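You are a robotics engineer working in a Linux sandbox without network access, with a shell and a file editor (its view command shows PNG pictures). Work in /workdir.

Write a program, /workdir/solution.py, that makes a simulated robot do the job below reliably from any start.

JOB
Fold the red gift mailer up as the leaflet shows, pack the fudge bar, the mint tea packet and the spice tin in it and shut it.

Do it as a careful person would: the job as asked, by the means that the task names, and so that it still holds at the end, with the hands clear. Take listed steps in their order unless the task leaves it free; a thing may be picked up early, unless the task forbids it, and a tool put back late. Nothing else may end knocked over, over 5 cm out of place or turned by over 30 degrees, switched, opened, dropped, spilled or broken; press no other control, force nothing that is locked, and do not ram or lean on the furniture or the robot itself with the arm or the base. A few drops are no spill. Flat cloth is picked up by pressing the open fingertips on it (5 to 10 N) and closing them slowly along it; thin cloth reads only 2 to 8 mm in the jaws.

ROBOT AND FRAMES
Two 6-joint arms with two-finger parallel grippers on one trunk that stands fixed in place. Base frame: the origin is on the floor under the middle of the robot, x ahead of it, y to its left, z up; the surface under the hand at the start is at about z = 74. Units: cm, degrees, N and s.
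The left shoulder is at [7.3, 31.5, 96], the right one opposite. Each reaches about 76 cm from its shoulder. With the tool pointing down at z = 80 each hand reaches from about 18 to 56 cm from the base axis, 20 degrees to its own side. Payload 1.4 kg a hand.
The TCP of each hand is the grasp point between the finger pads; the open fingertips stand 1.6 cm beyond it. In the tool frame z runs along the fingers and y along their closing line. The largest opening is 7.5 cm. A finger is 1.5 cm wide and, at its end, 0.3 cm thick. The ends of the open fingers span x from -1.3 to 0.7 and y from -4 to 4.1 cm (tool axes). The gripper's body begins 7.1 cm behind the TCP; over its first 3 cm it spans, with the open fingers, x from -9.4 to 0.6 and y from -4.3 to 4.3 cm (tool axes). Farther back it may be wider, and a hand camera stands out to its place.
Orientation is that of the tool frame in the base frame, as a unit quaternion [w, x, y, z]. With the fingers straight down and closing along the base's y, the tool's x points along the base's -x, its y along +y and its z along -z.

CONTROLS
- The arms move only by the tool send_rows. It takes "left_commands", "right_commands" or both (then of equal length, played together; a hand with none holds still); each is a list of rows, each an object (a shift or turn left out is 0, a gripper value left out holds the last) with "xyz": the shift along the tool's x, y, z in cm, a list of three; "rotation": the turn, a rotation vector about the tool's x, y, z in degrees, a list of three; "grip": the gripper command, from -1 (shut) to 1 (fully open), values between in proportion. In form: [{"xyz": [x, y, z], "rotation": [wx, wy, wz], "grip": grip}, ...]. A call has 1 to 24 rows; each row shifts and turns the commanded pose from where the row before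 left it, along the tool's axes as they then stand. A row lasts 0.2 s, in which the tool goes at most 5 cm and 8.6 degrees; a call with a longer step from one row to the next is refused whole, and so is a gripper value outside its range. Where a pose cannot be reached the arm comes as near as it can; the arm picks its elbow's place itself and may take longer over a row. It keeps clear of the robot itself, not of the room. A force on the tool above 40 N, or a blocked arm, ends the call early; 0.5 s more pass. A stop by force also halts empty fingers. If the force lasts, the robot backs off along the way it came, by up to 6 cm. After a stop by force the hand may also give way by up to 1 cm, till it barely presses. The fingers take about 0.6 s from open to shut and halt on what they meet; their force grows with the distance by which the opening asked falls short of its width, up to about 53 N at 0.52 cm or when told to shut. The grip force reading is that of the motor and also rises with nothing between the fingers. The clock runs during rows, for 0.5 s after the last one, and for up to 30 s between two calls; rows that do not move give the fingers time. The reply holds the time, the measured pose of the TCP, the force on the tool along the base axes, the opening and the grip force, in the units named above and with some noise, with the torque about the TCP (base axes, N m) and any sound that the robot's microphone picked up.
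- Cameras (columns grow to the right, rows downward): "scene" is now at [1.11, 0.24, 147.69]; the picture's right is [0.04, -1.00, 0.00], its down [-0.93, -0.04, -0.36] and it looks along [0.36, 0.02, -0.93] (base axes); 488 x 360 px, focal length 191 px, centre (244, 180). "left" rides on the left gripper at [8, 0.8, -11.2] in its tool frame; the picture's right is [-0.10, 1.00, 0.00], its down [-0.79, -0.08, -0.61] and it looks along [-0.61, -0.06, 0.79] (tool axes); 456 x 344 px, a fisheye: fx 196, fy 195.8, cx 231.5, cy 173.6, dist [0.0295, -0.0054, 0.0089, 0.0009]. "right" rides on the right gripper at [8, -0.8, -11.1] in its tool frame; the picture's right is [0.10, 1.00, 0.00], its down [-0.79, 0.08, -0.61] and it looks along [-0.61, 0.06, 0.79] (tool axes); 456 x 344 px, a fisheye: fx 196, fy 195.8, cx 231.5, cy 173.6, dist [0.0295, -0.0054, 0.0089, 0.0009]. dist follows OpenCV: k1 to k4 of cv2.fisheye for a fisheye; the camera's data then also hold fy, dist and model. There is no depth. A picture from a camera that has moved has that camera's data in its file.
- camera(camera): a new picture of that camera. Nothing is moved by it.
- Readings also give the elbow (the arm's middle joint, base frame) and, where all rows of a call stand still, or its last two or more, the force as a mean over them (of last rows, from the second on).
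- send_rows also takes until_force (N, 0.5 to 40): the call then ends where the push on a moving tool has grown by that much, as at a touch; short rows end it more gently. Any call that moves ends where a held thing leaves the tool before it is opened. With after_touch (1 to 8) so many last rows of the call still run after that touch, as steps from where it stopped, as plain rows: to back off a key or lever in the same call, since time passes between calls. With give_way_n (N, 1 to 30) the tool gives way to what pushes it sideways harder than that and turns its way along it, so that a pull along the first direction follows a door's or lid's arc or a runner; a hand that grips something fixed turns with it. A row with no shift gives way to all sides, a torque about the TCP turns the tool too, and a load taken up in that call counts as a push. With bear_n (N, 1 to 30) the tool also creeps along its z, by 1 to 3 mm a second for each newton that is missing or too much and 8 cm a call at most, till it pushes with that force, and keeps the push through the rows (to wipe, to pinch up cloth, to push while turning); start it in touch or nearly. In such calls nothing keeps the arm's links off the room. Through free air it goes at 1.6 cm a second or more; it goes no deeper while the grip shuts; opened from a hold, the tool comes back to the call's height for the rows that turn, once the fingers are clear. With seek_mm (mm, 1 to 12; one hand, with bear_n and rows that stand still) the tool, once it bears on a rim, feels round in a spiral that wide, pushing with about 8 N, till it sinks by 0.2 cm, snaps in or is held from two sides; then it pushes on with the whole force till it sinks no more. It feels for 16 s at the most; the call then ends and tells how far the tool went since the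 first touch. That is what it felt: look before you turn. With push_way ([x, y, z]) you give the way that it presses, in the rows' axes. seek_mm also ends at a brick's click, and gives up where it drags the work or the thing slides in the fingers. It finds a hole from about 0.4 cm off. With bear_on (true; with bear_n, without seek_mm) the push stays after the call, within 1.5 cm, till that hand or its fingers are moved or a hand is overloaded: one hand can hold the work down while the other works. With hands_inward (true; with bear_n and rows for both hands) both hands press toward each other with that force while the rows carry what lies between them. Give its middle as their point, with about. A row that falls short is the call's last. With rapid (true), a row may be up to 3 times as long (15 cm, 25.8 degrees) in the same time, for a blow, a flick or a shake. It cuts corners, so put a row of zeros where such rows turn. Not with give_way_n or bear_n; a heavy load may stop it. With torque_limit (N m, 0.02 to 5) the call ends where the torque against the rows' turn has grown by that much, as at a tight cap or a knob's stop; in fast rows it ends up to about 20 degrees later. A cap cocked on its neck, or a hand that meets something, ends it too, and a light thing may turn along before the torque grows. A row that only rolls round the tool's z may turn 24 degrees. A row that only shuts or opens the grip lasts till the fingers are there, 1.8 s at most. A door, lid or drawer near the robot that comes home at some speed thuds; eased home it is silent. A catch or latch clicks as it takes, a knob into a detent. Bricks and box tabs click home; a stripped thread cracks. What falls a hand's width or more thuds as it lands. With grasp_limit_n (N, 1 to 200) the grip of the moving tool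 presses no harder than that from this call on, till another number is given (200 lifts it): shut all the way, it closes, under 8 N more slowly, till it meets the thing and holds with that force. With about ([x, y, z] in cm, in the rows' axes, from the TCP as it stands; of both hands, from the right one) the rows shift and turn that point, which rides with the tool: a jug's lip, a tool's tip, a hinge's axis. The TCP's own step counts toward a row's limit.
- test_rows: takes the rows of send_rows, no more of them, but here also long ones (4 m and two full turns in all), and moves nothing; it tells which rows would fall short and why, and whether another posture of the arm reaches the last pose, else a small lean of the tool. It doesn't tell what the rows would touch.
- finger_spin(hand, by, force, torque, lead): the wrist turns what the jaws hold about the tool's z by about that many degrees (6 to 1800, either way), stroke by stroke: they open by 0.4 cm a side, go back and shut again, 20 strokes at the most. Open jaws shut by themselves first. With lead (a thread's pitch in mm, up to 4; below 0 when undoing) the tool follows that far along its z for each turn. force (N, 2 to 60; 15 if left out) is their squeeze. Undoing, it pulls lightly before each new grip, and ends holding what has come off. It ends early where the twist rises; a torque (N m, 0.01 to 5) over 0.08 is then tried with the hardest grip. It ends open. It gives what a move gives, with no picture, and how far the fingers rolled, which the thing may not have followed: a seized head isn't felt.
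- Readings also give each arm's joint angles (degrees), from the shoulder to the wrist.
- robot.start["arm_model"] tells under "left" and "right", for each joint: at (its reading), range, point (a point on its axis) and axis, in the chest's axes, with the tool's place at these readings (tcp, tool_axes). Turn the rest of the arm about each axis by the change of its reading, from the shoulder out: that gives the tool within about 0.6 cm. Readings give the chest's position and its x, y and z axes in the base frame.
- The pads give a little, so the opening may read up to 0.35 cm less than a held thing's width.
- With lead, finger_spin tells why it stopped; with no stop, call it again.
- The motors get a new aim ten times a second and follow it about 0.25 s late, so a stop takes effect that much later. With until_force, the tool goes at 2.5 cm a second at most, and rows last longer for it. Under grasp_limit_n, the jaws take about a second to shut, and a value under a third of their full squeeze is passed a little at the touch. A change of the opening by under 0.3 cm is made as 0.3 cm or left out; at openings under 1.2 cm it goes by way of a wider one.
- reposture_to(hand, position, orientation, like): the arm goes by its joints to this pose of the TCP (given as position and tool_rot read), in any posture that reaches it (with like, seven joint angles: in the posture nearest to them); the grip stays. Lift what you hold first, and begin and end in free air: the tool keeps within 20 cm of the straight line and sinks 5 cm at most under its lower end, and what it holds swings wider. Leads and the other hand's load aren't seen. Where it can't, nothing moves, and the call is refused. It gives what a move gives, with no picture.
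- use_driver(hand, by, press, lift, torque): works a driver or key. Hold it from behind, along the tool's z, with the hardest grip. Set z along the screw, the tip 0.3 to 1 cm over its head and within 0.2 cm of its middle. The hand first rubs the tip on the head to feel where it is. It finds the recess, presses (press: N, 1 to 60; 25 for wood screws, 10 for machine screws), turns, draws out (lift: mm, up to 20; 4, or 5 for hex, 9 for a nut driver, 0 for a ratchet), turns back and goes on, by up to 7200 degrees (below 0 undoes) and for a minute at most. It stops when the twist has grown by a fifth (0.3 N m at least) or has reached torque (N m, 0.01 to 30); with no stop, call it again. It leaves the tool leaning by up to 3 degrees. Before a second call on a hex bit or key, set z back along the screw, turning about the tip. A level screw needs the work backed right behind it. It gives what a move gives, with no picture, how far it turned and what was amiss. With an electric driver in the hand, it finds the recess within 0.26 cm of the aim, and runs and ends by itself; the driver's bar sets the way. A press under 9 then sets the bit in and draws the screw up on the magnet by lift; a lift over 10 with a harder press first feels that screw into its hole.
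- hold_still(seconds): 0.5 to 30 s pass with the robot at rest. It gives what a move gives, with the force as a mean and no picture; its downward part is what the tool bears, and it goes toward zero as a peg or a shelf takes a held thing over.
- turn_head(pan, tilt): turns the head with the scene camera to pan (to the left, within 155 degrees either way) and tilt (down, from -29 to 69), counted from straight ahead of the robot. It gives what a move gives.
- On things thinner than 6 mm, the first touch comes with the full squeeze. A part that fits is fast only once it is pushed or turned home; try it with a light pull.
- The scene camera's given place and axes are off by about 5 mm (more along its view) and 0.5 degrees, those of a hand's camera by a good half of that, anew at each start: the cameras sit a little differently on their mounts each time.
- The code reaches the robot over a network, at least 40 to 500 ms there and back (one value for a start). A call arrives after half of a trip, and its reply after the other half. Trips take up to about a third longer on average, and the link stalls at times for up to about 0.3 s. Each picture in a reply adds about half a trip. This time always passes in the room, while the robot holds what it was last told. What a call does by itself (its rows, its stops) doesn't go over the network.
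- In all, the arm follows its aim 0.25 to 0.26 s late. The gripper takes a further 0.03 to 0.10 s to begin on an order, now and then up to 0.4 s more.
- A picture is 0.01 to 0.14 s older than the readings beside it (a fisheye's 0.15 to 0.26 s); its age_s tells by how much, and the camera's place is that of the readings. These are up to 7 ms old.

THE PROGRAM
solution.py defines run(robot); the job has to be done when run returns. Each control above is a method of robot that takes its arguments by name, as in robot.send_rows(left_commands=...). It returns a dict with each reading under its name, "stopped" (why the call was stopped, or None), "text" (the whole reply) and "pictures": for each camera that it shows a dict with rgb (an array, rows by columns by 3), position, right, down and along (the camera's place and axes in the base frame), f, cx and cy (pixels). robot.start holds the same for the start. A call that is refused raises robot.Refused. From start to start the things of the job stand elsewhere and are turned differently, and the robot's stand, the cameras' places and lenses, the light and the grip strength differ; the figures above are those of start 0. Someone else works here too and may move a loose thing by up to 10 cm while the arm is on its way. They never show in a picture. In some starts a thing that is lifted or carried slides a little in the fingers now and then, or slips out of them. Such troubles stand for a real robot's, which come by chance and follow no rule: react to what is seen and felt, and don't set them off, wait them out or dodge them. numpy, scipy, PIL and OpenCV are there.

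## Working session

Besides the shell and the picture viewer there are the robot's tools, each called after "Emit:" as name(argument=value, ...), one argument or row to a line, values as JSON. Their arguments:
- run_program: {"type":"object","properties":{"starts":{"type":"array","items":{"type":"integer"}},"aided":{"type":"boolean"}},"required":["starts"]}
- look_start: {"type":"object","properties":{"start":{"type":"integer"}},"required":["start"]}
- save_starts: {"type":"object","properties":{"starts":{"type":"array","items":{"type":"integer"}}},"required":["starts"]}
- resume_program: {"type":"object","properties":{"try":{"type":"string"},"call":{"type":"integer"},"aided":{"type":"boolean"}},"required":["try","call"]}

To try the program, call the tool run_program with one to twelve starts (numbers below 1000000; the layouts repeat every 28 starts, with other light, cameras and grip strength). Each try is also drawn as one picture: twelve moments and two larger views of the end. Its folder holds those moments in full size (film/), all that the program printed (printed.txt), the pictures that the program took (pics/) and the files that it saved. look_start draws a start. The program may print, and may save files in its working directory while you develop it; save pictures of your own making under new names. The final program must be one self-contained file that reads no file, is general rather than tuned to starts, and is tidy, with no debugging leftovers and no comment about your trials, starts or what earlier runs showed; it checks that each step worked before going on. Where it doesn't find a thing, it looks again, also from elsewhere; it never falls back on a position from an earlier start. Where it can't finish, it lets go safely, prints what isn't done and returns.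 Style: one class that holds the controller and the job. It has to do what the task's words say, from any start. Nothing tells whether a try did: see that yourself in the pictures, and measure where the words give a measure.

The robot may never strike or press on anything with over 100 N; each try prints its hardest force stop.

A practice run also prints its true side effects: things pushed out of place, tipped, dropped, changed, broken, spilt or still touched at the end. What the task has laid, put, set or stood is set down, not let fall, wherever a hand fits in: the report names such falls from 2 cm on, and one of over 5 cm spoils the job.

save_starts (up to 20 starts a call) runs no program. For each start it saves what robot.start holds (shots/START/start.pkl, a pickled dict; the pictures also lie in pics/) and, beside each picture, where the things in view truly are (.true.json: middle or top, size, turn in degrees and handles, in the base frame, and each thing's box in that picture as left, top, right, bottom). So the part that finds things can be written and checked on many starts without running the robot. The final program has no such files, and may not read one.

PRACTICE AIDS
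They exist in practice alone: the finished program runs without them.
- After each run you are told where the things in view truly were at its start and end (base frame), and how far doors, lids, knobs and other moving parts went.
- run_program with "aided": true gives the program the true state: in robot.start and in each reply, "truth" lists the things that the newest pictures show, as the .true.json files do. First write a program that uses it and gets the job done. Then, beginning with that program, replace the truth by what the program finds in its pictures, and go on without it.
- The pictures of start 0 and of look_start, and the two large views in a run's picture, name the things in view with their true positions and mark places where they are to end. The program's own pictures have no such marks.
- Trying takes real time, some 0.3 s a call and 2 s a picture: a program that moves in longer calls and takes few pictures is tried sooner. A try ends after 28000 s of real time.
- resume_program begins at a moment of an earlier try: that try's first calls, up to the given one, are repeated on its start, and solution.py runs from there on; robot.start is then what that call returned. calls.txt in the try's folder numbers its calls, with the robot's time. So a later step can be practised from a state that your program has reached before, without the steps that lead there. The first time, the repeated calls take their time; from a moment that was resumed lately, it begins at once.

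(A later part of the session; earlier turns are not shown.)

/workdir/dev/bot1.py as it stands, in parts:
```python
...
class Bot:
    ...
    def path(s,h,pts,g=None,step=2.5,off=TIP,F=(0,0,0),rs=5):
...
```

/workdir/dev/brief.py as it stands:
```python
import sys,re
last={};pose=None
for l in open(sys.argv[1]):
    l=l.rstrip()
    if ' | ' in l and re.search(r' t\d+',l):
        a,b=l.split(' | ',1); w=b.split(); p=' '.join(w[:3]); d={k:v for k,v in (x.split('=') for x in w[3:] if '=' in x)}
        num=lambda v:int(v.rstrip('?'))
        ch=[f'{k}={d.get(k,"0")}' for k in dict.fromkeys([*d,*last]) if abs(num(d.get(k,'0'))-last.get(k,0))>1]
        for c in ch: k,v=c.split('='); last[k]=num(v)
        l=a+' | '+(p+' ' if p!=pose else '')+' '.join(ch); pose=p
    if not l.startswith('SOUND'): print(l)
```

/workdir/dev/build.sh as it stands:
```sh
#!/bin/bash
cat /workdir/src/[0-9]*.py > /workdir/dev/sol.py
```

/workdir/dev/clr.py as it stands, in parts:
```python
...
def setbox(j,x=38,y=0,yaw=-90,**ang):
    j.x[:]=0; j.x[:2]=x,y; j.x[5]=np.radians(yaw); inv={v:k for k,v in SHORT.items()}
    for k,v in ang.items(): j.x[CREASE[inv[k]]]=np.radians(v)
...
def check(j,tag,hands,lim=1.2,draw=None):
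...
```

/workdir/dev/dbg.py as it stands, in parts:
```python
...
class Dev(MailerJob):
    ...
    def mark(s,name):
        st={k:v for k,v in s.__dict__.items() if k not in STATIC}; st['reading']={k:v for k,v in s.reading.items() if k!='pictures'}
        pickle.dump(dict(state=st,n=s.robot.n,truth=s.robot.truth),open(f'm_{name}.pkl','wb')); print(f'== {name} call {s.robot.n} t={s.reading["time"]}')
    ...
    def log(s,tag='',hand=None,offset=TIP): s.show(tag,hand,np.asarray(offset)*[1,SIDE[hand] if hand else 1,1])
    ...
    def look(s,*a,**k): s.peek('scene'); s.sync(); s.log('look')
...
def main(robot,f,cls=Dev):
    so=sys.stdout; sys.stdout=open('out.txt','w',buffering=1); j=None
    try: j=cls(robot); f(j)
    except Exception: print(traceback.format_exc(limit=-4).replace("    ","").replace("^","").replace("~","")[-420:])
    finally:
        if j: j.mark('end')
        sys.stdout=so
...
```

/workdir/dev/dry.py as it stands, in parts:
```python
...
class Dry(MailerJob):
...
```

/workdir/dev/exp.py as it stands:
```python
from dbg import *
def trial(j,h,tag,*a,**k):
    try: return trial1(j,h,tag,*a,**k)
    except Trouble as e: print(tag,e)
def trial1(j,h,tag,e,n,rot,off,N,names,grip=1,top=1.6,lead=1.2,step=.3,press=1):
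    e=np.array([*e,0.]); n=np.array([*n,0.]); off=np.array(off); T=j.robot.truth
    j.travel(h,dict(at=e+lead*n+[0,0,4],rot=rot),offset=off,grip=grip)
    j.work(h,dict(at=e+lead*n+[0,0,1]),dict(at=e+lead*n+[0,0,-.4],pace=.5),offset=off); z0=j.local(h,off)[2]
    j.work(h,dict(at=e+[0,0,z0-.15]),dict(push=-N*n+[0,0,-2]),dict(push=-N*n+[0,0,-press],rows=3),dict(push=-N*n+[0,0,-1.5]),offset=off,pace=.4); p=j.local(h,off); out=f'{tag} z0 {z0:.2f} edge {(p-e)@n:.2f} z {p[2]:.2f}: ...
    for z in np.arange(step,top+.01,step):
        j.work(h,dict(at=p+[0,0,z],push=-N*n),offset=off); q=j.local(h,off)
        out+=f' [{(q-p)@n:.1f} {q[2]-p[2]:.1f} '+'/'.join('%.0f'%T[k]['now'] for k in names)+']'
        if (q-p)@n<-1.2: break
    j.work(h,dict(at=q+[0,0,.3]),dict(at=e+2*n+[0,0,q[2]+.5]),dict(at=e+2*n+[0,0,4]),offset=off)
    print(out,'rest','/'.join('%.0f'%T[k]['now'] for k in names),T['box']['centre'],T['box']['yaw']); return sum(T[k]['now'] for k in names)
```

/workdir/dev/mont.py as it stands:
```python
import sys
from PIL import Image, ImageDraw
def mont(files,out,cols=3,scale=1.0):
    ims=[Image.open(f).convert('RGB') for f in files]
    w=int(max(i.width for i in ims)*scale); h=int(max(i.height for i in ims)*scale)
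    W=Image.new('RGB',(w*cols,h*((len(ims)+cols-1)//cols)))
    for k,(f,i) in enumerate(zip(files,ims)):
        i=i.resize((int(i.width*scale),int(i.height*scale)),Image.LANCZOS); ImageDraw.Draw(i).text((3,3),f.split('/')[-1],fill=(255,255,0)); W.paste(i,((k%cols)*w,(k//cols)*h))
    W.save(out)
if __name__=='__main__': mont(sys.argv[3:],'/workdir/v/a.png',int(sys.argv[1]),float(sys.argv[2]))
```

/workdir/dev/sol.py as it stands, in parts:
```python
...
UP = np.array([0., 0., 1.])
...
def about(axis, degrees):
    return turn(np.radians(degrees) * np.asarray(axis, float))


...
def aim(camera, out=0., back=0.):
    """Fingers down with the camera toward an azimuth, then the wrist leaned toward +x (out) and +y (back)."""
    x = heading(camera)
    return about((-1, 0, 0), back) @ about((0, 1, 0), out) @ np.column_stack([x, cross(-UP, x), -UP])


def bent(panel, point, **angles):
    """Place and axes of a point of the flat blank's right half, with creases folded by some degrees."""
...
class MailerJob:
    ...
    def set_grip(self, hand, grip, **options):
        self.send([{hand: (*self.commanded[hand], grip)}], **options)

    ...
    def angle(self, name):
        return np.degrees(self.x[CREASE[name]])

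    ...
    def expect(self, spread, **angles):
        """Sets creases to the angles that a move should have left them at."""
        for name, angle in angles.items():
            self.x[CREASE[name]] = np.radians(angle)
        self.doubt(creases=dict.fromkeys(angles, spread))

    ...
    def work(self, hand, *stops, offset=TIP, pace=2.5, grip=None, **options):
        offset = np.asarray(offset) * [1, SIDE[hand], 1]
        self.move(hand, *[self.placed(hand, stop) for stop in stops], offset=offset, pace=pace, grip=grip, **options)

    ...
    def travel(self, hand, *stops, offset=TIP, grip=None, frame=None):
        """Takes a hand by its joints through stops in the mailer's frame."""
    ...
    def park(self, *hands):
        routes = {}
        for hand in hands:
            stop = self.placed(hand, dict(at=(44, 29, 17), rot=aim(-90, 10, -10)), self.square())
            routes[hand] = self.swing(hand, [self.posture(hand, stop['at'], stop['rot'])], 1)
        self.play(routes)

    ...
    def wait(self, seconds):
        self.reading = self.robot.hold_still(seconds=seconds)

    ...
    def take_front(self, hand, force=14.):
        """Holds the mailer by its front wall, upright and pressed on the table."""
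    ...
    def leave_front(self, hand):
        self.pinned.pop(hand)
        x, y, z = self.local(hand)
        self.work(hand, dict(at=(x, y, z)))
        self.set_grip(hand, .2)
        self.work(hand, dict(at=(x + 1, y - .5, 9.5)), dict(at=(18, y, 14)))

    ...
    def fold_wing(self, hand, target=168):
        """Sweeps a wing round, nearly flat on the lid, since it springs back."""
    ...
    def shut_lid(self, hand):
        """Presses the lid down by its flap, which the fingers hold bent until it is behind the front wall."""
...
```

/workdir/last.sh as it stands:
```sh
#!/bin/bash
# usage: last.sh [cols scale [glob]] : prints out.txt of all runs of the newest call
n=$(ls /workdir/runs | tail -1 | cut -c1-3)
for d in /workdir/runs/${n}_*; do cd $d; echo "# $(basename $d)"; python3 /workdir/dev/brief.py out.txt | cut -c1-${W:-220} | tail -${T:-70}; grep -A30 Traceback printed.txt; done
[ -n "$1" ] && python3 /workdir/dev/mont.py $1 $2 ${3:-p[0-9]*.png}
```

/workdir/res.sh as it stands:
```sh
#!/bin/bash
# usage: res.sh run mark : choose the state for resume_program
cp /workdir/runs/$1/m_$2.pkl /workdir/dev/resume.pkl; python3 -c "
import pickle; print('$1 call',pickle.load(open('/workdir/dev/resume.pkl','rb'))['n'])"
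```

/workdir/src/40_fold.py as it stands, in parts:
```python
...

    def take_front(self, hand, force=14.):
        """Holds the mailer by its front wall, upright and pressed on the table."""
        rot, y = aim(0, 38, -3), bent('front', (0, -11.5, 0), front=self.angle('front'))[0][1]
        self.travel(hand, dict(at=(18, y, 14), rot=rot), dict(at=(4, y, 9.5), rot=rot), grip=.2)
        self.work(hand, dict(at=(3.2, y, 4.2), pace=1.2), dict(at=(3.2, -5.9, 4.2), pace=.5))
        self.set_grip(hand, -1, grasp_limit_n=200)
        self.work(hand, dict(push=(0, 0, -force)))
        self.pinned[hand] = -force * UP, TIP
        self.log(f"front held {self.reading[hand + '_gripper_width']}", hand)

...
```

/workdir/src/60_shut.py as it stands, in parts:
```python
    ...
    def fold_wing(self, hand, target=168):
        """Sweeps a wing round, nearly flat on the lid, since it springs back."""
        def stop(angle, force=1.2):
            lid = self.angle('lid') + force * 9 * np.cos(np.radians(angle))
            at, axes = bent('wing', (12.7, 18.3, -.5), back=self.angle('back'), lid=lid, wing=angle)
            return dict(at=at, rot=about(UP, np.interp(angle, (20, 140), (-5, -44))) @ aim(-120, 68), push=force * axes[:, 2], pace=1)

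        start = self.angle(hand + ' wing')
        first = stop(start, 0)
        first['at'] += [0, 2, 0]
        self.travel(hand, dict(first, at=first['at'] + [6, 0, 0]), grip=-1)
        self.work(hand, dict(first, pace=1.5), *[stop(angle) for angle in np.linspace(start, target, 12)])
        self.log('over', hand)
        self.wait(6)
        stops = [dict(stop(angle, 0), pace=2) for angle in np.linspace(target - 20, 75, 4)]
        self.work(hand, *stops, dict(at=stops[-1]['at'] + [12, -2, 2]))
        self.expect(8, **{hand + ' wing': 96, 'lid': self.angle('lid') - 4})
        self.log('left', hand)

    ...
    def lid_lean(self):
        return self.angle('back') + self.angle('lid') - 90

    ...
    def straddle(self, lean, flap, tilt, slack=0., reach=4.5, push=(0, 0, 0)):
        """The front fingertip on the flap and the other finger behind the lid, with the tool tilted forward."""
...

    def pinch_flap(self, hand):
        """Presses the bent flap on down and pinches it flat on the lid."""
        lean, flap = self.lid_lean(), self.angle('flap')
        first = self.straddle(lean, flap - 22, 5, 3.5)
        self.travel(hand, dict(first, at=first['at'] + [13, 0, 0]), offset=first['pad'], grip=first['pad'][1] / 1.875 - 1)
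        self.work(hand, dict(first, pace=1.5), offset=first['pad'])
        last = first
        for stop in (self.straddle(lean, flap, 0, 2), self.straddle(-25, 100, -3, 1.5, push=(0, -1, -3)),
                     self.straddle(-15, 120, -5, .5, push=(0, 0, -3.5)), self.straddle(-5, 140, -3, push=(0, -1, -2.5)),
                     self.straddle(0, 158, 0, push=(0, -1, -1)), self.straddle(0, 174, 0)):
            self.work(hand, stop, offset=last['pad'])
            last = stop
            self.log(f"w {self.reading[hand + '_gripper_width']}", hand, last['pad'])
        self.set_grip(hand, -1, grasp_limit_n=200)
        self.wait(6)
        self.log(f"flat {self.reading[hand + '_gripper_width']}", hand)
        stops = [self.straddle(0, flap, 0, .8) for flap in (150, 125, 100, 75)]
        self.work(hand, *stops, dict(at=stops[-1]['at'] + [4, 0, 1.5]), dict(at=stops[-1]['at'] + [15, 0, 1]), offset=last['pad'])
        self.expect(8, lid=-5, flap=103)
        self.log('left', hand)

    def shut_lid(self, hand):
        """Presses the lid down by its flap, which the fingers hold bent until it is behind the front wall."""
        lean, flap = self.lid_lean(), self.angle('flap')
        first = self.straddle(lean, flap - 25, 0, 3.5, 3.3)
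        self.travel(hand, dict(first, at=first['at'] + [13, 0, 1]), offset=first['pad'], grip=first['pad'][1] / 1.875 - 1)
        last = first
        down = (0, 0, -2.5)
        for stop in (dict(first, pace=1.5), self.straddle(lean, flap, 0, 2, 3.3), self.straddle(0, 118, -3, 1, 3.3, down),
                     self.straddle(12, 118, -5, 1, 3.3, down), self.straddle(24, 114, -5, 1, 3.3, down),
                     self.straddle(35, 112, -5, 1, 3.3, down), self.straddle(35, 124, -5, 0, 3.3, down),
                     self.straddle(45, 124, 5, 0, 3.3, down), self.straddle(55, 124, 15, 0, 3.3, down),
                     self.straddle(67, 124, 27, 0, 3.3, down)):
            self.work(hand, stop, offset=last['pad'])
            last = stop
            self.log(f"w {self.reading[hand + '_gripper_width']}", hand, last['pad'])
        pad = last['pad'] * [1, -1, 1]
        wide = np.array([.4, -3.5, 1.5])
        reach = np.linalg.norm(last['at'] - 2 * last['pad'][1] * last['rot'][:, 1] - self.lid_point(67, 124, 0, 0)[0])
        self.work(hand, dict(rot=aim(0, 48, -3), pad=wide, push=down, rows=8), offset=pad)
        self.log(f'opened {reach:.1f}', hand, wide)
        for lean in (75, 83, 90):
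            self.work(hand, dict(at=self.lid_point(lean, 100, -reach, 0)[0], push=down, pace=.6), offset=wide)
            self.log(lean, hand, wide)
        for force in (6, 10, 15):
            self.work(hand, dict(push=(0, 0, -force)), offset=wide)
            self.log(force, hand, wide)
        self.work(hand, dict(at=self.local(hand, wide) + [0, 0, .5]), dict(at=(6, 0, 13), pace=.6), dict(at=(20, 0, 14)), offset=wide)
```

```bash
cd /workdir; cat > solution.py <<'E'
import sys; sys.path.insert(0,'/workdir/dev')
from exp import *
def job(j):
    h='right'
    j.leave_front(h); j.look()
    j.travel(h,dict(at=(22,-4,13),rot=aim(-90,20,-21)),dict(at=(9.5,-1,10.5),rot=aim(-90,0,-21)),grip=-1)
    j.work(h,dict(at=(8.6,0,8.6)),dict(at=(8.6,0,7.7),pace=.6))
    for f in (6,12,18):
        j.work(h,dict(push=(0,0,-f),rows=3)); j.log(f,h)
    j.work(h,dict(at=(8.6,0,8)),dict(at=(9.5,-1.5,11)),dict(at=(22,-4,13)))
    j.park('left'); j.look(); j.take_front('left'); j.look(); j.fold_wing('right'); j.leave_front('left'); j.park('left'); j.look(); j.mark('n')
    j.shut_lid('right'); j.park('right'); j.look(); j.wait(10); j.look()
def run(robot): main(robot,job)
E
bash dev/build.sh; ./res.sh 062_start12 m
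```

```text
062_start12 call 281
```

Emit:
resume_program(
  try="062_start12",
  call=281,
  aided=true,
)

```text
start 12: the program ran to its end; ended at 757 s after 50 calls; force stops 0; side effects: none; picture: runs/063_start12/film.png
truly, at the start (base frame, cm): red gift mailer middle [42.2, 1.8, 74.1], turned -96.0 degrees; fudge bar middle [56.1, 19.9, 74.9], turned 15.0 degrees; red gift mailer inside top [42.6, 1.8, 74.3], turned -96.0 degrees; mint tea packet middle [46.1, 33.8, 74.9], turned 78.0 degrees; spice tin middle [44.4, -36.0, 74.9], turned -123.0 degrees; red gift mailer right front ear middle [31.9, -8.7, 74.1], turned to -0.0 degrees (shut 90.0, open 0.0); red gift mailer right wall top middle [40.5, -15.1, 74.1], turned to 0.0 degrees (shut 90.0, open 0.0); red gift mailer right outer wall middle [40.9, -11.1, 74.1], turned to -0.0 degrees (shut 90.0, open 0.0); red gift mailer right inner wall middle [40.1, -19.0, 74.1], turned to 0.0 degrees (shut 90.0, open 0.0); red gift mailer front wall middle [33.0, 2.8, 74.1], turned to -0.0 degrees (shut 90.0, open 0.0); red gift mailer right back ear middle [50.1, -10.6, 74.1], turned to 0.0 degrees (shut 90.0, open 0.0); red gift mailer back wall middle [51.5, 0.8, 74.1], turned to -0.0 degrees (shut 90.0, open 0.0); red gift mailer left front ear middle [34.3, 14.2, 74.1], turned to -0.0 degrees (shut 90.0, open 0.0); red gift mailer right lid wing middle [59.4, -11.0, 74.1], turned to 0.0 degrees (shut 90.0, open 0.0); red gift mailer left outer wall middle [43.6, 14.7, 74.1], turned to -0.0 degrees (shut 90.0, open 0.0); red gift mailer lid middle [60.6, -0.1, 74.1], turned to -0.0 degrees (shut 90.0, open 0.0)
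truly, at the end (base frame, cm): red gift mailer middle [39.5, 1.9, 74.1], turned -90.0 degrees; fudge bar middle [56.2, 19.9, 74.9], turned 15.0 degrees; mint tea packet middle [46.1, 33.8, 74.9], turned 78.0 degrees; spice tin middle [44.4, -36.0, 74.9], turned -123.0 degrees; red gift mailer left wall top middle [39.4, 10.9, 81.5], turned to 85.6 degrees (shut 90.0, open 0.0); red gift mailer left lid wing middle [38.9, 9.9, 81.8], turned to 95.3 degrees (shut 90.0, open 0.0); red gift mailer left outer wall middle [39.4, 11.3, 77.8], turned to 89.6 degrees (shut 90.0, open 0.0); red gift mailer left inner wall middle [39.4, 10.5, 77.9], turned to 93.8 degrees (shut 90.0, open 0.0); red gift mailer right lid wing middle [40.6, -8.9, 84.7], turned to -14.2 degrees (shut 90.0, open 0.0); red gift mailer right wall top middle [39.5, -7.1, 81.5], turned to 88.8 degrees (shut 90.0, open 0.0); red gift mailer right outer wall middle [39.5, -7.4, 77.8], turned to 89.6 degrees (shut 90.0, open 0.0); red gift mailer right inner wall middle [39.5, -6.7, 77.9], turned to 90.7 degrees (shut 90.0, open 0.0); red gift mailer tuck flap middle [34.8, 1.9, 83.6], turned to 107.4 degrees (shut 90.0, open 0.0); red gift mailer lid middle [40.2, 1.9, 84.2], turned to 59.5 degrees (shut 90.0, open 0.0)
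truly, parts that move: red gift mailer right front ear turns from 90 (shut) to 0 (open) degrees: -0 at the start, -0 to -0 on the way, -0 at the end; red gift mailer right wall top turns from 90 (shut) to 0 (open) degrees: 0 at the start, 0 to 88.8 on the way, 88.8 at the end; red gift mailer right outer wall turns from 90 (shut) to 0 (open) degrees: -0 at the start, -0 to 89.7 on the way, 89.6 at the end; red gift mailer right inner wall turns from 90 (shut) to 0 (open) degrees: 0 at the start, 0 to 99 on the way, 90.7 at the end; red gift mailer front wall turns from 90 (shut) to 0 (open) degrees: -0 at the start, -0 to 89.7 on the way, 89.5 at the end; red gift mailer right back ear turns from 90 (shut) to 0 (open) degrees: 0 at the start, 0 to 0 on the way, 0 at the end; red gift mailer back wall turns from 90 (shut) to 0 (open) degrees: -0 at the start, -0 to 90.9 on the way, 90.9 at the end; red gift mailer left front ear turns from 90 (shut) to 0 (open) degrees: -0 at the start, -0 to -0 on the way, -0 at the end
```

```bash
cd /workdir; W=200 ./last.sh
```

```text
# 063_start12
285 look | 36.9,0.9,74.1 -91 t0 front=89 back=89 lid=-12 flap=104 lfe=89? lbe=90? lw=95 lo=90 lt=86 li=94 rfe=90? rbe=90? ro=90 rt=80 ri=99
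288 6 d 8.6,-0.0,7.7 at 9.1,-0.8,6.8 F -1,1,5 | 37.3,2.1,74.2 -89 t1 lid=-9 flap=115
289 12 d 8.6,-0.0,7.7 at 9.2,-1.4,6.2 F -1,-1,7 | 37.4,2.0,74.9 -89 t8 lid=6
290 18 d 8.6,-0.0,7.7 at 9.7,-2.4,4.9 F -0,-1,8 | 38.5,2.4,76.2 -94 t20 lid=33
293 look | 38.8,2.1,74.1 -90 t0 lid=8 flap=104
297 front held 0.22 d -3.2,-5.9,4.2 at -3.2,-5.9,3.8 F 0,2,16 | 39.2,2.0,74.5 -90 t3 
298 look | 
301 over d 3.9,5.3,12.3 at 4.4,5.4,11.8 F 4,-3,4 | 39.2,2.0,74.4 -90 t2 lid=2 rw=-3
303 left d 22.0,-0.2,13.9 at 22.5,0.3,14.0 F -1,-1,-4 | 39.2,2.0,74.4 -90 t3 rw=6
308 look | 39.2,2.1,74.1 -90 t0 lid=4
== n call 308 t=703.3
310 w 6.92 d 3.5,1.8,19.0 at 3.6,1.6,18.7 F 3,-5,-1 | 
311 w 5.4 d 3.5,1.8,17.5 at 3.6,1.5,17.5 F -1,8,1 | 39.2,2.1,74.2 -90 t0 flap=109
312 w 4.14 d 3.5,2.7,17.0 at 3.5,2.2,16.7 F 2,-8,1 | 39.2,2.1,74.9 -90 t7 lid=11 flap=115
313 w 4.14 d 3.5,0.8,16.2 at 3.5,0.3,16.3 F -2,6,4 | 39.2,2.1,74.2 -90 t0 
314 w 4.56 d 3.5,-1.1,15.1 at 3.6,-1.3,15.1 F -2,6,2 | 39.2,2.0,74.1 -90 t0 lid=21
315 w 5.12 d 3.5,-2.5,13.7 at 3.6,-2.3,14.1 F -0,6,5 | 39.3,2.0,74.1 -90 t0 lid=25
316 w 4.0 d 3.5,-1.9,13.4 at 3.5,-1.7,14.1 F 3,2,6 | 39.6,2.2,74.1 -89 t0 lid=33 rw=3 rt=84 ri=96
317 w 4.0 d 3.5,-2.8,12.0 at 3.5,-2.8,12.7 F 0,4,5 | lid=43 rt=87 ri=93 rw=0
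318 w 4.0 d 3.5,-3.5,10.4 at 3.5,-3.5,11.1 F -0,3,4 | 39.7,2.2,74.1 -89 t0 lid=53 rw=-7 rt=89 ri=91
319 w 3.89 d 3.5,-3.9,8.5 at 3.5,-4.3,8.5 F 1,1,6 | back=91 lid=70 rw=-20
320 opened 4.2 d 3.5,-0.4,10.2 at 3.6,0.1,10.5 F 1,-4,3 | 39.5,2.0,74.1 -90 t0 lid=66 flap=106 rw=-17
321 75 d 3.5,-0.8,9.3 at 3.5,-0.2,9.7 F 1,2,6 | lid=73 flap=103 rw=-22
322 83 d 3.5,-1.0,8.4 at 3.5,-0.5,8.7 F 0,1,6 | lid=82 rw=-28
323 90 d 3.5,-1.0,7.6 at 3.5,-0.7,8.0 F 1,2,7 | lid=89 rw=-32
324 6 d 3.5,-1.0,7.6 at 3.4,-0.7,7.9 F 1,0,9 | 
325 10 d 3.5,-1.0,7.6 at 3.5,-0.7,7.7 F 1,-0,12 | 
326 15 d 3.5,-1.0,7.6 at 3.7,-0.8,7.5 F -0,1,15 | 
329 look | 39.5,1.9,74.1 -90 t0 lid=59 flap=107 rw=-14
331 look | 
== end call 331 t=756.4
```

```bash
cd /workdir; python3 - <<'E'
import re
p='src/60_shut.py'; s=open(p).read()
old=s[s.index("    def pinch_flap"):s.index("    def shut_lid")]
new='''    def pinch_flap(self, hand, back=-38.):
        """Presses the bent flap on down and pinches it flat on the lid, which stays leaning back."""
        lean, flap = self.lid_lean(), self.angle('flap')
        first = self.straddle(lean, flap - 22, 5, 3.5)
        self.travel(hand, dict(first, at=first['at'] + [13, 0, 0]), offset=first['pad'], grip=first['pad'][1] / 1.875 - 1)
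        self.work(hand, dict(first, pace=1.5), offset=first['pad'])
        last = first
        for stop in (self.straddle(lean, flap, 0, 2), self.straddle(-25, 100, -3, 1.5, push=(0, -1, -3)),
                     self.straddle(-20, 120, -10, .5, push=(0, 0, -3.5)), self.straddle(-20, 140, -18, push=(0, -1, -2.5)),
                     self.straddle(-24, 158, -24, push=(0, -1, -1)), self.straddle(-30, 174, -30)):
            self.work(hand, stop, offset=last['pad'])
            last = stop
            self.log(f"w {self.reading[hand + '_gripper_width']}", hand, last['pad'])
        self.set_grip(hand, -1, grasp_limit_n=200)
        self.work(hand, self.straddle(back, 174, back), offset=last['pad'], grip=-1)
        self.wait(6)
        self.log(f"flat {self.reading[hand + '_gripper_width']}", hand)
        stops = [self.straddle(lean, flap, tilt, .8) for lean, flap, tilt in ((-30, 150, -25), (-22, 125, -15), (-20, 100, -5), (-20, 75, 0))]
        self.work(hand, *stops, dict(at=stops[-1]['at'] + [4, 0, 1.5]), dict(at=stops[-1]['at'] + [15, 0, 1]), offset=last['pad'])
        self.expect(8, lid=-22, flap=103)
        self.log('left', hand)

'''
s=s.replace(old,new); open(p,'w').write(s)
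p='src/40_fold.py'; s=open(p).read()
s=s.replace("rot, y = aim(0, 38, -3), bent","rot, y = aim(0, 38, self.angle('front') - 87 if latched else -3), bent").replace("def take_front(self, hand, force=14.):","def take_front(self, hand, force=14., latched=False):").replace("dict(at=(3.2, -5.9, 4.2), pace=.5))","dict(at=(3.2, -5.6 if latched else -5.9, 4.2), pace=.5))")
open(p,'w').write(s)
E
bash dev/build.sh; cat > dev/d1.py <<'E'
from dry import *
j=Dry(); setbox(j,38.5,0,-90,front=89,back=89,lid=-27,flap=67,lfe=90,lbe=90,rfe=90,rbe=90,lo=90,ro=90,lt=90,rt=90,li=90,ri=90)
j.ignore=('lid','flap','rw','lw')
j.pinch_flap('left')
j.fold_wing('left')
E
cd dev; python3 d1.py
```

```text
l 14: 
l 9: 
l 3: 
  -- w 7.5
l 5: 
  -- w 7.5
l 3: 
  -- w 7.5
l 3: l:rail/flap 1.0@2-2
  -- w 7.5
l 3: l:rail/flap 0.6@0-2
  -- w 7.5Traceback (most recent call last):
  File "/workdir/dev/d1.py", line 4, in <module>
    j.pinch_flap('left')
    ~~~~~~~~~~~~^^^^^^^^
  File "/workdir/dev/sol.py", line 1060, in pinch_flap
    self.work(hand, stop, offset=last['pad'])
    ~~~~~~~~~^^^^^^^^^^^^^^^^^^^^^^^^^^^^^^^^
  File "/workdir/dev/sol.py", line 665, in work
    self.move(hand, *[self.placed(hand, stop) for stop in stops], offset=offset, pace=pace, grip=grip, **options)
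    ~~~~~~~~~^^^^^^^^^^^^^^^^^^^^^^^^^^^^^^^^^^^^^^^^^^^^^^^^^^^^^^^^^^^^^^^^^^^^^^^^^^^^^^^^^^^^^^^^^^^^^^^^^^^^
  File "/workdir/dev/sol.py", line 296, in move
    routes, other = {hand: self.route(hand, stops, offset, pace, grip)}, OTHER[hand]
                           ~~~~~~~~~~^^^^^^^^^^^^^^^^^^^^^^^^^^^^^^^^^
  File "/workdir/dev/sol.py", line 238, in route
    raise Trouble(f'the {hand} hand cannot reach {np.round(p1).tolist()}')
sol.Trouble: the left hand cannot reach [47.0, 3.0, 87.0]
```

```bash
cd /workdir; python3 - <<'E'
p='src/60_shut.py'; s=open(p).read()
old=s[s.index("    def pinch_flap"):s.index("    def shut_lid")]
new='''    def pinch_flap(self, hand):
        """Presses the bent flap on down and pinches it flat on the lid."""
        lean, flap = self.lid_lean(), self.angle('flap')
        first = self.straddle(lean, flap - 22, 5, 3.5)
        self.travel(hand, dict(first, at=first['at'] + [13, 0, 0]), offset=first['pad'], grip=first['pad'][1] / 1.875 - 1)
        self.work(hand, dict(first, pace=1.5), offset=first['pad'])
        last = first
        for stop in (self.straddle(lean, flap, 0, 2), self.straddle(-25, 100, -3, 1.5, push=(0, -1, -3)),
                     self.straddle(-15, 120, -5, .5, push=(0, 0, -3.5)), self.straddle(-5, 140, -3, push=(0, -1, -2.5)),
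                     self.straddle(0, 158, 0, push=(0, -1, -1)), self.straddle(0, 174, 0)):
            self.work(hand, stop, offset=last['pad'])
            last = stop
            self.log(f"w {self.reading[hand + '_gripper_width']}", hand, last['pad'])
        self.set_grip(hand, -1, grasp_limit_n=200)
        self.wait(6)
        self.log(f"flat {self.reading[hand + '_gripper_width']}", hand)
        stops = [self.straddle(0, flap, 0, .8) for flap in (150, 125, 100, 75)]
        self.work(hand, *stops, dict(at=stops[-1]['at'] + [4, 0, 1.5]), dict(at=stops[-1]['at'] + [15, 0, 1]), offset=last['pad'])
        self.expect(8, lid=-5, flap=103)
        self.log('left', hand)

    def lean_lid(self, hand, target=-55.):
        """Pushes the lid back, so that the wings' roots stay clear of the side walls."""
        def stop(lean, force):
            at, axes = bent('lid', (6, 20, .5), back=self.angle('back'), lid=lean + 90 - self.angle('back'))
            return dict(at=at, rot=about(UP, -25) @ aim(-120, 62), push=-force * axes[:, 2], pace=1)

        start = self.lid_lean()
        first = stop(start + 18, 0)
        self.travel(hand, dict(first, at=first['at'] + [13, -4, 1]), grip=-1)
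        self.work(hand, dict(first, pace=2), *[stop(lean, min(i, 3)) for i, lean in enumerate(np.linspace(start, target, 6))])
        self.log('leaned', hand)
        self.wait(2)
        stops = [dict(stop(lean, 0), pace=2) for lean in np.linspace(target, -5, 4)[1:]]
        self.work(hand, *stops, dict(at=stops[-1]['at'] + [13, -4, 1]))
        self.expect(8, lid=.62 * (target + 7) + 3)

'''
s=s.replace(old,new); open(p,'w').write(s)
E
bash dev/build.sh; cat > dev/d1.py <<'E'
from dry import *
j=Dry(); setbox(j,38.5,0,-90,front=89,back=89,lid=-8,flap=103,lfe=90,lbe=90,rfe=90,rbe=90,lo=90,ro=90,lt=90,rt=90,li=90,ri=90)
j.take_front('right',latched=True)
j.ignore=('lid','rw','lw')
j.lean_lid('left')
j.fold_wing('left')
E
cd dev; python3 d1.py
```

```text
r 18: 
r 6: 
r 3: r:f-/front 0.0@0-2; r:f+/front 0.0@0-2
  -- front held 7.5
l 12: 
l+r 20: l:rail/lw 0.0@10-19
  -- leaned
l+r 10: l:rail/lw 0.0@0-2
l 4: 
l+r 30: 
  -- over
l+r 13: 
  -- left
```

```bash
cd /workdir; cat > dev/d1.py <<'E'
from dry import *
j=Dry()
for cam,out,yaw in ((-120,62,-25),(-120,62,-44),(-150,60,-35),(-170,55,-30)):
  for lean in (-8,-30,-55):
    setbox(j,38.5,0,-90,front=89,back=89,lid=lean,flap=103,lfe=90,lbe=90,rfe=90,rbe=90,lo=90,ro=90,lt=90,rt=90,li=90,ri=90)
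    at,_=bent('lid',(6,20,.5),back=89,lid=lean)
    check(j,f'{cam} {out} {yaw} {lean}',{'left':(at,about(UP,yaw)@aim(cam,out),TIP,0),'right':((3.2,-5.6,4.2),aim(0,38,2),TIP,0)})
E
cd dev; python3 d1.py
```

```text
-120 62 -25 -8 | l q[126, -22, 44, 87] f-/lid:0.0 f+/lid:0.0 f+/lw:0.0 f-/lw:0.0 f-/flap:0.6 rail/lw:0.9 | r q[125, 8, 59, -48] f-/front:0.0 f+/front:0.0 f-/ri:0.9 f-/rt:0.9 f+/ri:1.1 f+/rt:1.1 | LR  | cmd 
-120 62 -25 -30 | l q[119, -20, 44, 87] f-/lid:0.0 f+/lid:0.0 f-/lw:0.0 f+/lw:0.0 f-/flap:1.0 rail/lw:1.2 | r q[125, 8, 59, -48] f-/front:0.0 f+/front:0.0 f-/ri:0.9 f-/rt:0.9 f+/ri:1.1 f+/rt:1.1 | LR  | cmd 
-120 62 -25 -55 | l q[113, -20, 44, 86] f+/lid:0.0 f-/lid:0.0 f-/lw:0.0 f+/lw:0.0 | r q[125, 8, 59, -48] f-/front:0.0 f+/front:0.0 f-/ri:0.9 f-/rt:0.9 f+/ri:1.1 f+/rt:1.1 | LR  | cmd 
-120 62 -44 -8 | l q[141, -41, 65, 105] f-/lw:0.0 f-/lid:0.0 f+/lw:0.0 f+/lid:0.0 f-/flap:0.2 f+/flap:1.0 | r q[125, 8, 59, -48] f-/front:0.0 f+/front:0.0 f-/ri:0.9 f-/rt:0.9 f+/ri:1.1 f+/rt:1.1 | LR  | cmd 
-120 62 -44 -30 | l q[135, -40, 63, 105] f-/lid:0.0 f+/lid:0.0 f-/lw:0.0 f+/lw:0.0 f-/flap:0.8 | r q[125, 8, 59, -48] f-/front:0.0 f+/front:0.0 f-/ri:0.9 f-/rt:0.9 f+/ri:1.1 f+/rt:1.1 | LR  | cmd 
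-120 62 -44 -55 | l q[129, -41, 63, 104] f+/lw:0.0 f+/lid:0.0 f-/lw:0.0 f-/lid:0.0 | r q[125, 8, 59, -48] f-/front:0.0 f+/front:0.0 f-/ri:0.9 f-/rt:0.9 f+/ri:1.1 f+/rt:1.1 | LR  | cmd 
-150 60 -35 -8 | left UNREACH | r q[125, 8, 59, -48] f-/front:0.0 f+/front:0.0 f-/ri:0.9 f-/rt:0.9 f+/ri:1.1 f+/rt:1.1
-150 60 -35 -30 | left UNREACH | r q[125, 8, 59, -48] f-/front:0.0 f+/front:0.0 f-/ri:0.9 f-/rt:0.9 f+/ri:1.1 f+/rt:1.1
-150 60 -35 -55 | left UNREACH | r q[125, 8, 59, -48] f-/front:0.0 f+/front:0.0 f-/ri:0.9 f-/rt:0.9 f+/ri:1.1 f+/rt:1.1
-170 55 -30 -8 | left UNREACH | r q[125, 8, 59, -48] f-/front:0.0 f+/front:0.0 f-/ri:0.9 f-/rt:0.9 f+/ri:1.1 f+/rt:1.1
-170 55 -30 -30 | left UNREACH | r q[125, 8, 59, -48] f-/front:0.0 f+/front:0.0 f-/ri:0.9 f-/rt:0.9 f+/ri:1.1 f+/rt:1.1
-170 55 -30 -55 | left UNREACH | r q[125, 8, 59, -48] f-/front:0.0 f+/front:0.0 f-/ri:0.9 f-/rt:0.9 f+/ri:1.1 f+/rt:1.1
```

```bash
cd /workdir; python3 - <<'E'
p='src/60_shut.py'; s=open(p).read()
s=s.replace("bent('lid', (6, 20, .5), back=self.angle('back'), lid=lean + 90 - self.angle('back'))","bent('lid', (6, 19.5, .8), back=self.angle('back'), lid=lean + 90 - self.angle('back'))").replace("rot=about(UP, -25) @ aim(-120, 62), push","rot=about(UP, -44) @ aim(-120, 68), push").replace("[13, -4, 1]","[13, -6, 1]")
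s=s.replace("""        self.work(hand, dict(first, pace=1.5), *[stop(angle) for angle in np.linspace(start, target, 12)])
""","""        self.work(hand, dict(first, pace=1.5))
        self.log('behind', hand)
        for angle in np.linspace(start, target, 12):
            self.work(hand, stop(angle))
            self.log(f'{angle:.0f}', hand)
""")
open(p,'w').write(s)
E
bash dev/build.sh; cat > solution.py <<'E'
import sys; sys.path.insert(0,'/workdir/dev')
from exp import *
def job(j):
    h='right'
    j.leave_front(h); j.park('left'); j.look(); j.take_front('left',latched=True); j.look(); j.mark('m2')
    j.lean_lid(h); j.look(); j.fold_wing('right'); j.leave_front('left'); j.park('left'); j.look(); j.mark('n')
    j.shut_lid('right'); j.park('right'); j.look(); j.wait(10); j.look()
def run(robot): main(robot,job)
E
./res.sh 062_start12 m
```

```text
062_start12 call 281
```

Emit:
resume_program(
  try="062_start12",
  call=281,
  aided=true,
)

```text
start 12: the program ran to its end; ended at 770 s after 61 calls; force stops 0; side effects: none; picture: runs/064_start12/film.png
truly, at the start (base frame, cm): red gift mailer middle [42.2, 1.8, 74.1], turned -96.0 degrees; fudge bar middle [56.1, 19.9, 74.9], turned 15.0 degrees; red gift mailer inside top [42.6, 1.8, 74.3], turned -96.0 degrees; mint tea packet middle [46.1, 33.8, 74.9], turned 78.0 degrees; spice tin middle [44.4, -36.0, 74.9], turned -123.0 degrees; red gift mailer right front ear middle [31.9, -8.7, 74.1], turned to -0.0 degrees (shut 90.0, open 0.0); red gift mailer right wall top middle [40.5, -15.1, 74.1], turned to 0.0 degrees (shut 90.0, open 0.0); red gift mailer right outer wall middle [40.9, -11.1, 74.1], turned to -0.0 degrees (shut 90.0, open 0.0); red gift mailer right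 inner wall middle [40.1, -19.0, 74.1], turned to 0.0 degrees (shut 90.0, open 0.0); red gift mailer front wall middle [33.0, 2.8, 74.1], turned to -0.0 degrees (shut 90.0, open 0.0); red gift mailer right back ear middle [50.1, -10.6, 74.1], turned to 0.0 degrees (shut 90.0, open 0.0); red gift mailer back wall middle [51.5, 0.8, 74.1], turned to -0.0 degrees (shut 90.0, open 0.0); red gift mailer left front ear middle [34.3, 14.2, 74.1], turned to -0.0 degrees (shut 90.0, open 0.0); red gift mailer right lid wing middle [59.4, -11.0, 74.1], turned to 0.0 degrees (shut 90.0, open 0.0); red gift mailer left outer wall middle [43.6, 14.7, 74.1], turned to -0.0 degrees (shut 90.0, open 0.0); red gift mailer lid middle [60.6, -0.1, 74.1], turned to -0.0 degrees (shut 90.0, open 0.0)
truly, at the end (base frame, cm): red gift mailer middle [37.3, 0.6, 74.1], turned -92.0 degrees; fudge bar middle [56.2, 19.9, 74.9], turned 15.0 degrees; mint tea packet middle [46.1, 33.8, 74.9], turned 78.0 degrees; spice tin middle [44.4, -36.0, 74.9], turned -123.0 degrees; red gift mailer left wall top middle [37.7, 9.6, 81.5], turned to 85.6 degrees (shut 90.0, open 0.0); red gift mailer left outer wall middle [37.7, 9.9, 77.8], turned to 89.6 degrees (shut 90.0, open 0.0); red gift mailer left lid wing middle [37.1, 8.6, 81.2], turned to 95.3 degrees (shut 90.0, open 0.0); red gift mailer right wall top middle [36.9, -8.4, 81.5], turned to 80.4 degrees (shut 90.0, open 0.0); red gift mailer left inner wall middle [37.7, 9.2, 77.9], turned to 93.8 degrees (shut 90.0, open 0.0); red gift mailer right outer wall middle [36.9, -8.7, 77.8], turned to 89.7 degrees (shut 90.0, open 0.0); red gift mailer right lid wing middle [36.4, -7.1, 81.2], turned to 99.4 degrees (shut 90.0, open 0.0); red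 gift mailer right inner wall middle [36.9, -8.0, 78.0], turned to 99.0 degrees (shut 90.0, open 0.0); red gift mailer right back ear middle [40.0, -8.5, 77.6], turned to 89.5 degrees (shut 90.0, open 0.0); red gift mailer tuck flap middle [32.4, 0.8, 82.6], turned to 106.3 degrees (shut 90.0, open 0.0)
truly, parts that move: red gift mailer right front ear turns from 90 (shut) to 0 (open) degrees: -0 at the start, -0 to -0 on the way, -0 at the end; red gift mailer right wall top turns from 90 (shut) to 0 (open) degrees: 0 at the start, 0 to 80.4 on the way, 80.4 at the end; red gift mailer right outer wall turns from 90 (shut) to 0 (open) degrees: -0 at the start, -0 to 89.7 on the way, 89.7 at the end; red gift mailer right inner wall turns from 90 (shut) to 0 (open) degrees: 0 at the start, 0 to 99 on the way, 99 at the end; red gift mailer front wall turns from 90 (shut) to 0 (open) degrees: -0 at the start, -0 to 91.1 on the way, 89.5 at the end; red gift mailer right back ear turns from 90 (shut) to 0 (open) degrees: 0 at the start, 0 to 89.5 on the way, 89.5 at the end; red gift mailer back wall turns from 90 (shut) to 0 (open) degrees: -0 at the start, -0 to 91.1 on the way, 91 at the end; red gift mailer left front ear turns from 90 (shut) to 0 (open) degrees: -0 at the start, -0 to -0 on the way, -0 at the end
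```

```bash
cd /workdir; W=200 ./last.sh
```

```text
# 064_start12
286 look | 36.9,0.9,74.1 -91 t0 front=89 back=89 lid=-12 flap=104 lfe=89? lbe=90? lw=95 lo=90 lt=86 li=94? rfe=90? rbe=89 ro=90 rt=80 ri=99
290 front held 0.22 d -3.2,-5.6,4.2 at -3.6,-5.6,3.7 F 1,-1,15 | 37.2,0.9,74.1 -92 t0 front=91
291 look | 
== m2 call 291 t=657.6
294 leaned d 6.0,10.7,11.7 at 6.3,10.4,11.3 F 1,-5,6 | back=85 lid=-45
297 look | back=89 lid=-21
299 behind d 12.7,10.3,12.2 at 12.8,9.7,11.7 F 2,7,-3 | lid=-23
300 1 d 12.7,7.3,12.6 at 12.8,6.9,12.3 F 1,7,-4 | lid=-15 rw=9
301 16 d 12.7,6.2,12.8 at 12.8,5.9,12.4 F 3,7,-4 | back=91 lid=-10 rw=12
302 31 d 12.4,5.2,13.1 at 12.7,4.9,12.6 F 3,6,-4 | lid=-7 rw=21
303 46 d 11.8,4.3,13.3 at 12.0,4.0,12.9 F 2,6,-4 | rw=34
304 62 d 10.9,3.8,13.6 at 11.1,3.5,13.3 F 2,5,-4 | rw=46
305 77 d 9.9,3.5,13.9 at 10.2,3.7,13.8 F 2,6,-4 | rw=55
306 92 d 8.7,3.6,14.1 at 9.2,3.8,13.7 F 2,4,-5 | lid=-2 rw=71
307 107 d 7.5,3.9,14.2 at 7.6,3.6,13.7 F 1,4,-4 | lid=-14 rw=101
308 122 d 6.3,4.5,14.1 at 6.3,4.1,13.7 F 2,1,4 | back=89 lid=-17 rw=117
309 138 d 5.3,5.4,13.8 at 5.3,4.9,13.5 F 3,-1,4 | lid=-20 rw=132
310 153 d 4.5,6.3,13.4 at 4.8,6.1,13.0 F 4,-5,4 | lid=-24 rw=145
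311 168 d 3.9,7.3,12.8 at 4.2,7.3,12.5 F 3,-4,6 | rw=167
311 over d 3.9,7.3,12.8 at 4.2,7.3,12.5 F 3,-4,6 | 
313 left d 22.0,1.9,16.0 at 22.6,2.5,15.8 F -4,-4,2 | lid=-18
318 look | 37.3,0.9,74.1 -92 t0 rw=100
== n call 318 t=715.5
320 w 6.47 d 3.5,6.4,19.6 at 3.5,6.2,19.3 F 3,-7,-2 | 
321 w 5.38 d 3.5,5.9,18.2 at 3.5,5.7,18.3 F -3,8,0 | flap=111
322 w 4.06 d 3.5,2.8,17.0 at 3.4,2.3,17.3 F 0,3,4 | lid=-3 flap=114
323 w 4.4 d 3.5,0.8,16.2 at 3.3,0.9,16.7 F -0,5,4 | lid=3
324 w 4.73 d 3.5,-1.0,15.1 at 3.4,-1.1,15.4 F -2,4,3 | back=91 lid=16
325 w 5.1 d 3.5,-2.5,13.7 at 3.4,-2.0,14.6 F 1,5,6 | 37.3,0.8,74.1 -92 t0 lid=20
326 w 3.92 d 3.5,-1.9,13.4 at 3.4,-1.7,14.3 F 2,-0,5 | 37.8,0.9,74.1 -91 t0 lid=31
STOP 327 stopped in row 1 (right hand): the held thing left the tool; the commanded pose is now the measured one
328 w 3.86 d 3.5,-2.8,12.0 at 3.3,-2.9,12.2 F -1,5,3 | 38.2,1.0,74.1 -91 t0 lid=49 flap=112
329 w 3.86 d 3.5,-3.4,10.4 at 3.4,-3.6,10.5 F -2,4,1 | 38.1,0.9,74.1 -91 t0 lid=60
330 w 3.86 d 3.5,-3.9,8.5 at 3.5,-4.4,8.1 F 1,-0,5 | 38.0,0.7,74.1 -91 t0 lid=75 flap=110
331 opened 4.2 d 3.5,-0.4,10.2 at 3.6,0.1,10.2 F 1,-2,3 | 37.5,0.6,74.1 -92 t0 lid=67 flap=106
332 75 d 3.5,-0.7,9.3 at 3.6,-0.4,9.5 F 1,1,5 | 37.3,0.6,74.1 -92 t0 lid=75 flap=103
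333 83 d 3.5,-0.9,8.4 at 3.6,-0.9,8.3 F -0,2,6 | lid=87
334 90 d 3.5,-1.0,7.6 at 3.2,-0.5,8.1 F 1,1,7 | 
335 6 d 3.5,-1.0,7.6 at 3.5,-0.9,7.7 F 1,-1,8 | front=89 lid=91
336 10 d 3.5,-1.0,7.6 at 3.6,-1.1,7.5 F -1,1,11 | 
337 15 d 3.5,-1.0,7.6 at 3.6,-1.3,7.4 F 0,-0,16 | 
340 look | front=91? lid=63 flap=106
342 look | 
== end call 342 t=769.0
```

```bash
cd /workdir; cp src/60_shut.py dev/old_shut_v1.txt; python3 - <<'E'
p='src/60_shut.py'; s=open(p).read()
s=s.replace("""        self.work(hand, dict(first, pace=1.5))
        self.log('behind', hand)
        for angle in np.linspace(start, target, 12):
            self.work(hand, stop(angle))
            self.log(f'{angle:.0f}', hand)
""","""        self.work(hand, dict(first, pace=1.5), *[stop(angle) for angle in np.linspace(start, target, 12)])
""")
a=s.index("        first = self.straddle(lean, flap - 25, 0, 3.5, 3.3)"); b=s.index("            self.work(hand, stop, offset=last['pad'])",a)
s=s[:a]+'''        first = self.straddle(lean, flap - 28, 5, 3.5, 3.6)
        self.travel(hand, dict(first, at=first['at'] + [13, 0, 1]), offset=first['pad'], grip=first['pad'][1] / 1.875 - 1)
        last = first
        down = (0, 0, -2.5)
        for stop in (dict(first, pace=1.5), self.straddle(lean, flap, 0, 2, 3.6), self.straddle(-25, 100, -3, 1.5, 3.6, (0, 0, -3)),
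                     self.straddle(-15, 116, -5, .5, 3.6, (0, 0, -4)), self.straddle(0, 118, -5, 0, 3.6, (0, .5, -4)),
                     self.straddle(12, 120, -5, 0, 3.6, (0, .5, -3.5)), self.straddle(24, 122, -5, 0, 3.6, (0, 0, -3)),
                     self.straddle(35, 124, -3, 0, 3.6, down),
                     self.straddle(45, 124, 7, 0, 3.6, down), self.straddle(55, 124, 17, 0, 3.6, down),
                     self.straddle(66, 124, 28, 0, 3.6, down)):
'''+s[b:]
open(p,'w').write(s)
E
bash dev/build.sh; cat > solution.py <<'E'
import sys; sys.path.insert(0,'/workdir/dev')
from exp import *
def job(j):
    j.look(); j.fold_wing('left'); j.look()
    j.leave_front('right'); j.park('left'); j.look(); j.take_front('left',latched=True); j.look(); j.mark('m2')
    j.fold_wing('right'); j.leave_front('left'); j.park('left'); j.look(); j.mark('n')
    j.shut_lid('right'); j.park('right'); j.look(); j.wait(10); j.look()
def run(robot): main(robot,job)
E
./res.sh 060_start12 k
```

```text
060_start12 call 260
```

Emit:
resume_program(
  try="060_start12",
  call=260,
  aided=true,
)

```text
start 12: the program ran to its end; ended at 718 s after 53 calls; force stops 0; side effects: treats right dust is still touched; picture: runs/065_start12/film.png
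truly, at the start (base frame, cm): red gift mailer middle [42.2, 1.8, 74.1], turned -96.0 degrees; fudge bar middle [56.1, 19.9, 74.9], turned 15.0 degrees; red gift mailer inside top [42.6, 1.8, 74.3], turned -96.0 degrees; mint tea packet middle [46.1, 33.8, 74.9], turned 78.0 degrees; spice tin middle [44.4, -36.0, 74.9], turned -123.0 degrees; red gift mailer right front ear middle [31.9, -8.7, 74.1], turned to -0.0 degrees (shut 90.0, open 0.0); red gift mailer right wall top middle [40.5, -15.1, 74.1], turned to 0.0 degrees (shut 90.0, open 0.0); red gift mailer right outer wall middle [40.9, -11.1, 74.1], turned to -0.0 degrees (shut 90.0, open 0.0); red gift mailer right inner wall middle [40.1, -19.0, 74.1], turned to 0.0 degrees (shut 90.0, open 0.0); red gift mailer front wall middle [33.0, 2.8, 74.1], turned to -0.0 degrees (shut 90.0, open 0.0); red gift mailer right back ear middle [50.1, -10.6, 74.1], turned to 0.0 degrees (shut 90.0, open 0.0); red gift mailer back wall middle [51.5, 0.8, 74.1], turned to -0.0 degrees (shut 90.0, open 0.0); red gift mailer left front ear middle [34.3, 14.2, 74.1], turned to -0.0 degrees (shut 90.0, open 0.0); red gift mailer right lid wing middle [59.4, -11.0, 74.1], turned to 0.0 degrees (shut 90.0, open 0.0); red gift mailer left outer wall middle [43.6, 14.7, 74.1], turned to -0.0 degrees (shut 90.0, open 0.0); red gift mailer lid middle [60.6, -0.1, 74.1], turned to -0.0 degrees (shut 90.0, open 0.0)
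truly, at the end (base frame, cm): red gift mailer middle [24.0, 2.8, 73.7], turned -122.0 degrees; fudge bar middle [56.2, 19.9, 74.9], turned 15.0 degrees; red gift mailer inside top [24.3, 2.5, 73.9], turned -122.0 degrees; mint tea packet middle [46.1, 33.8, 74.9], turned 78.0 degrees; spice tin middle [44.4, -36.0, 74.9], turned -123.0 degrees; red gift mailer left lid wing middle [29.2, 9.1, 88.7], turned to 36.2 degrees (shut 90.0, open 0.0); red gift mailer left wall top middle [26.6, 10.3, 82.2], turned to 85.6 degrees (shut 90.0, open 0.0); red gift mailer left outer wall middle [27.8, 10.6, 78.7], turned to 89.6 degrees (shut 90.0, open 0.0); red gift mailer left inner wall middle [27.4, 10.0, 78.7], turned to 93.8 degrees (shut 90.0, open 0.0); red gift mailer right lid wing middle [18.9, -5.5, 85.6], turned to 100.0 degrees (shut 90.0, open 0.0); red gift mailer front wall middle [18.5, 5.8, 75.8], turned to 90.6 degrees (shut 90.0, open 0.0); red gift mailer right wall top middle [17.1, -4.8, 79.3], turned to 80.3 degrees (shut 90.0, open 0.0); red gift mailer tuck flap middle [21.0, 0.9, 93.2], turned to 71.4 degrees (shut 90.0, open 0.0); red gift mailer right outer wall middle [18.1, -5.1, 75.7], turned to 89.7 degrees (shut 90.0, open 0.0); red gift mailer lid middle [25.1, -0.5, 87.4], turned to -4.8 degrees (shut 90.0, open 0.0); red gift mailer right inner wall middle [18.4, -4.5, 76.0], turned to 99.0 degrees (shut 90.0, open 0.0)
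truly, parts that move: red gift mailer right front ear turns from 90 (shut) to 0 (open) degrees: -0 at the start, -0 to -0 on the way, -0 at the end; red gift mailer right wall top turns from 90 (shut) to 0 (open) degrees: 0 at the start, 0 to 80.3 on the way, 80.3 at the end; red gift mailer right outer wall turns from 90 (shut) to 0 (open) degrees: -0 at the start, -0 to 89.7 on the way, 89.7 at the end; red gift mailer right inner wall turns from 90 (shut) to 0 (open) degrees: 0 at the start, 0 to 99.1 on the way, 99 at the end; red gift mailer front wall turns from 90 (shut) to 0 (open) degrees: -0 at the start, -0 to 91.1 on the way, 90.6 at the end; red gift mailer right back ear turns from 90 (shut) to 0 (open) degrees: 0 at the start, 0 to 0 on the way, 0 at the end; red gift mailer back wall turns from 90 (shut) to 0 (open) degrees: -0 at the start, -0 to 91 on the way, 90.5 at the end; red gift mailer left front ear turns from 90 (shut) to 0 (open) degrees: -0 at the start, -0 to -0 on the way, -0 at the end
```

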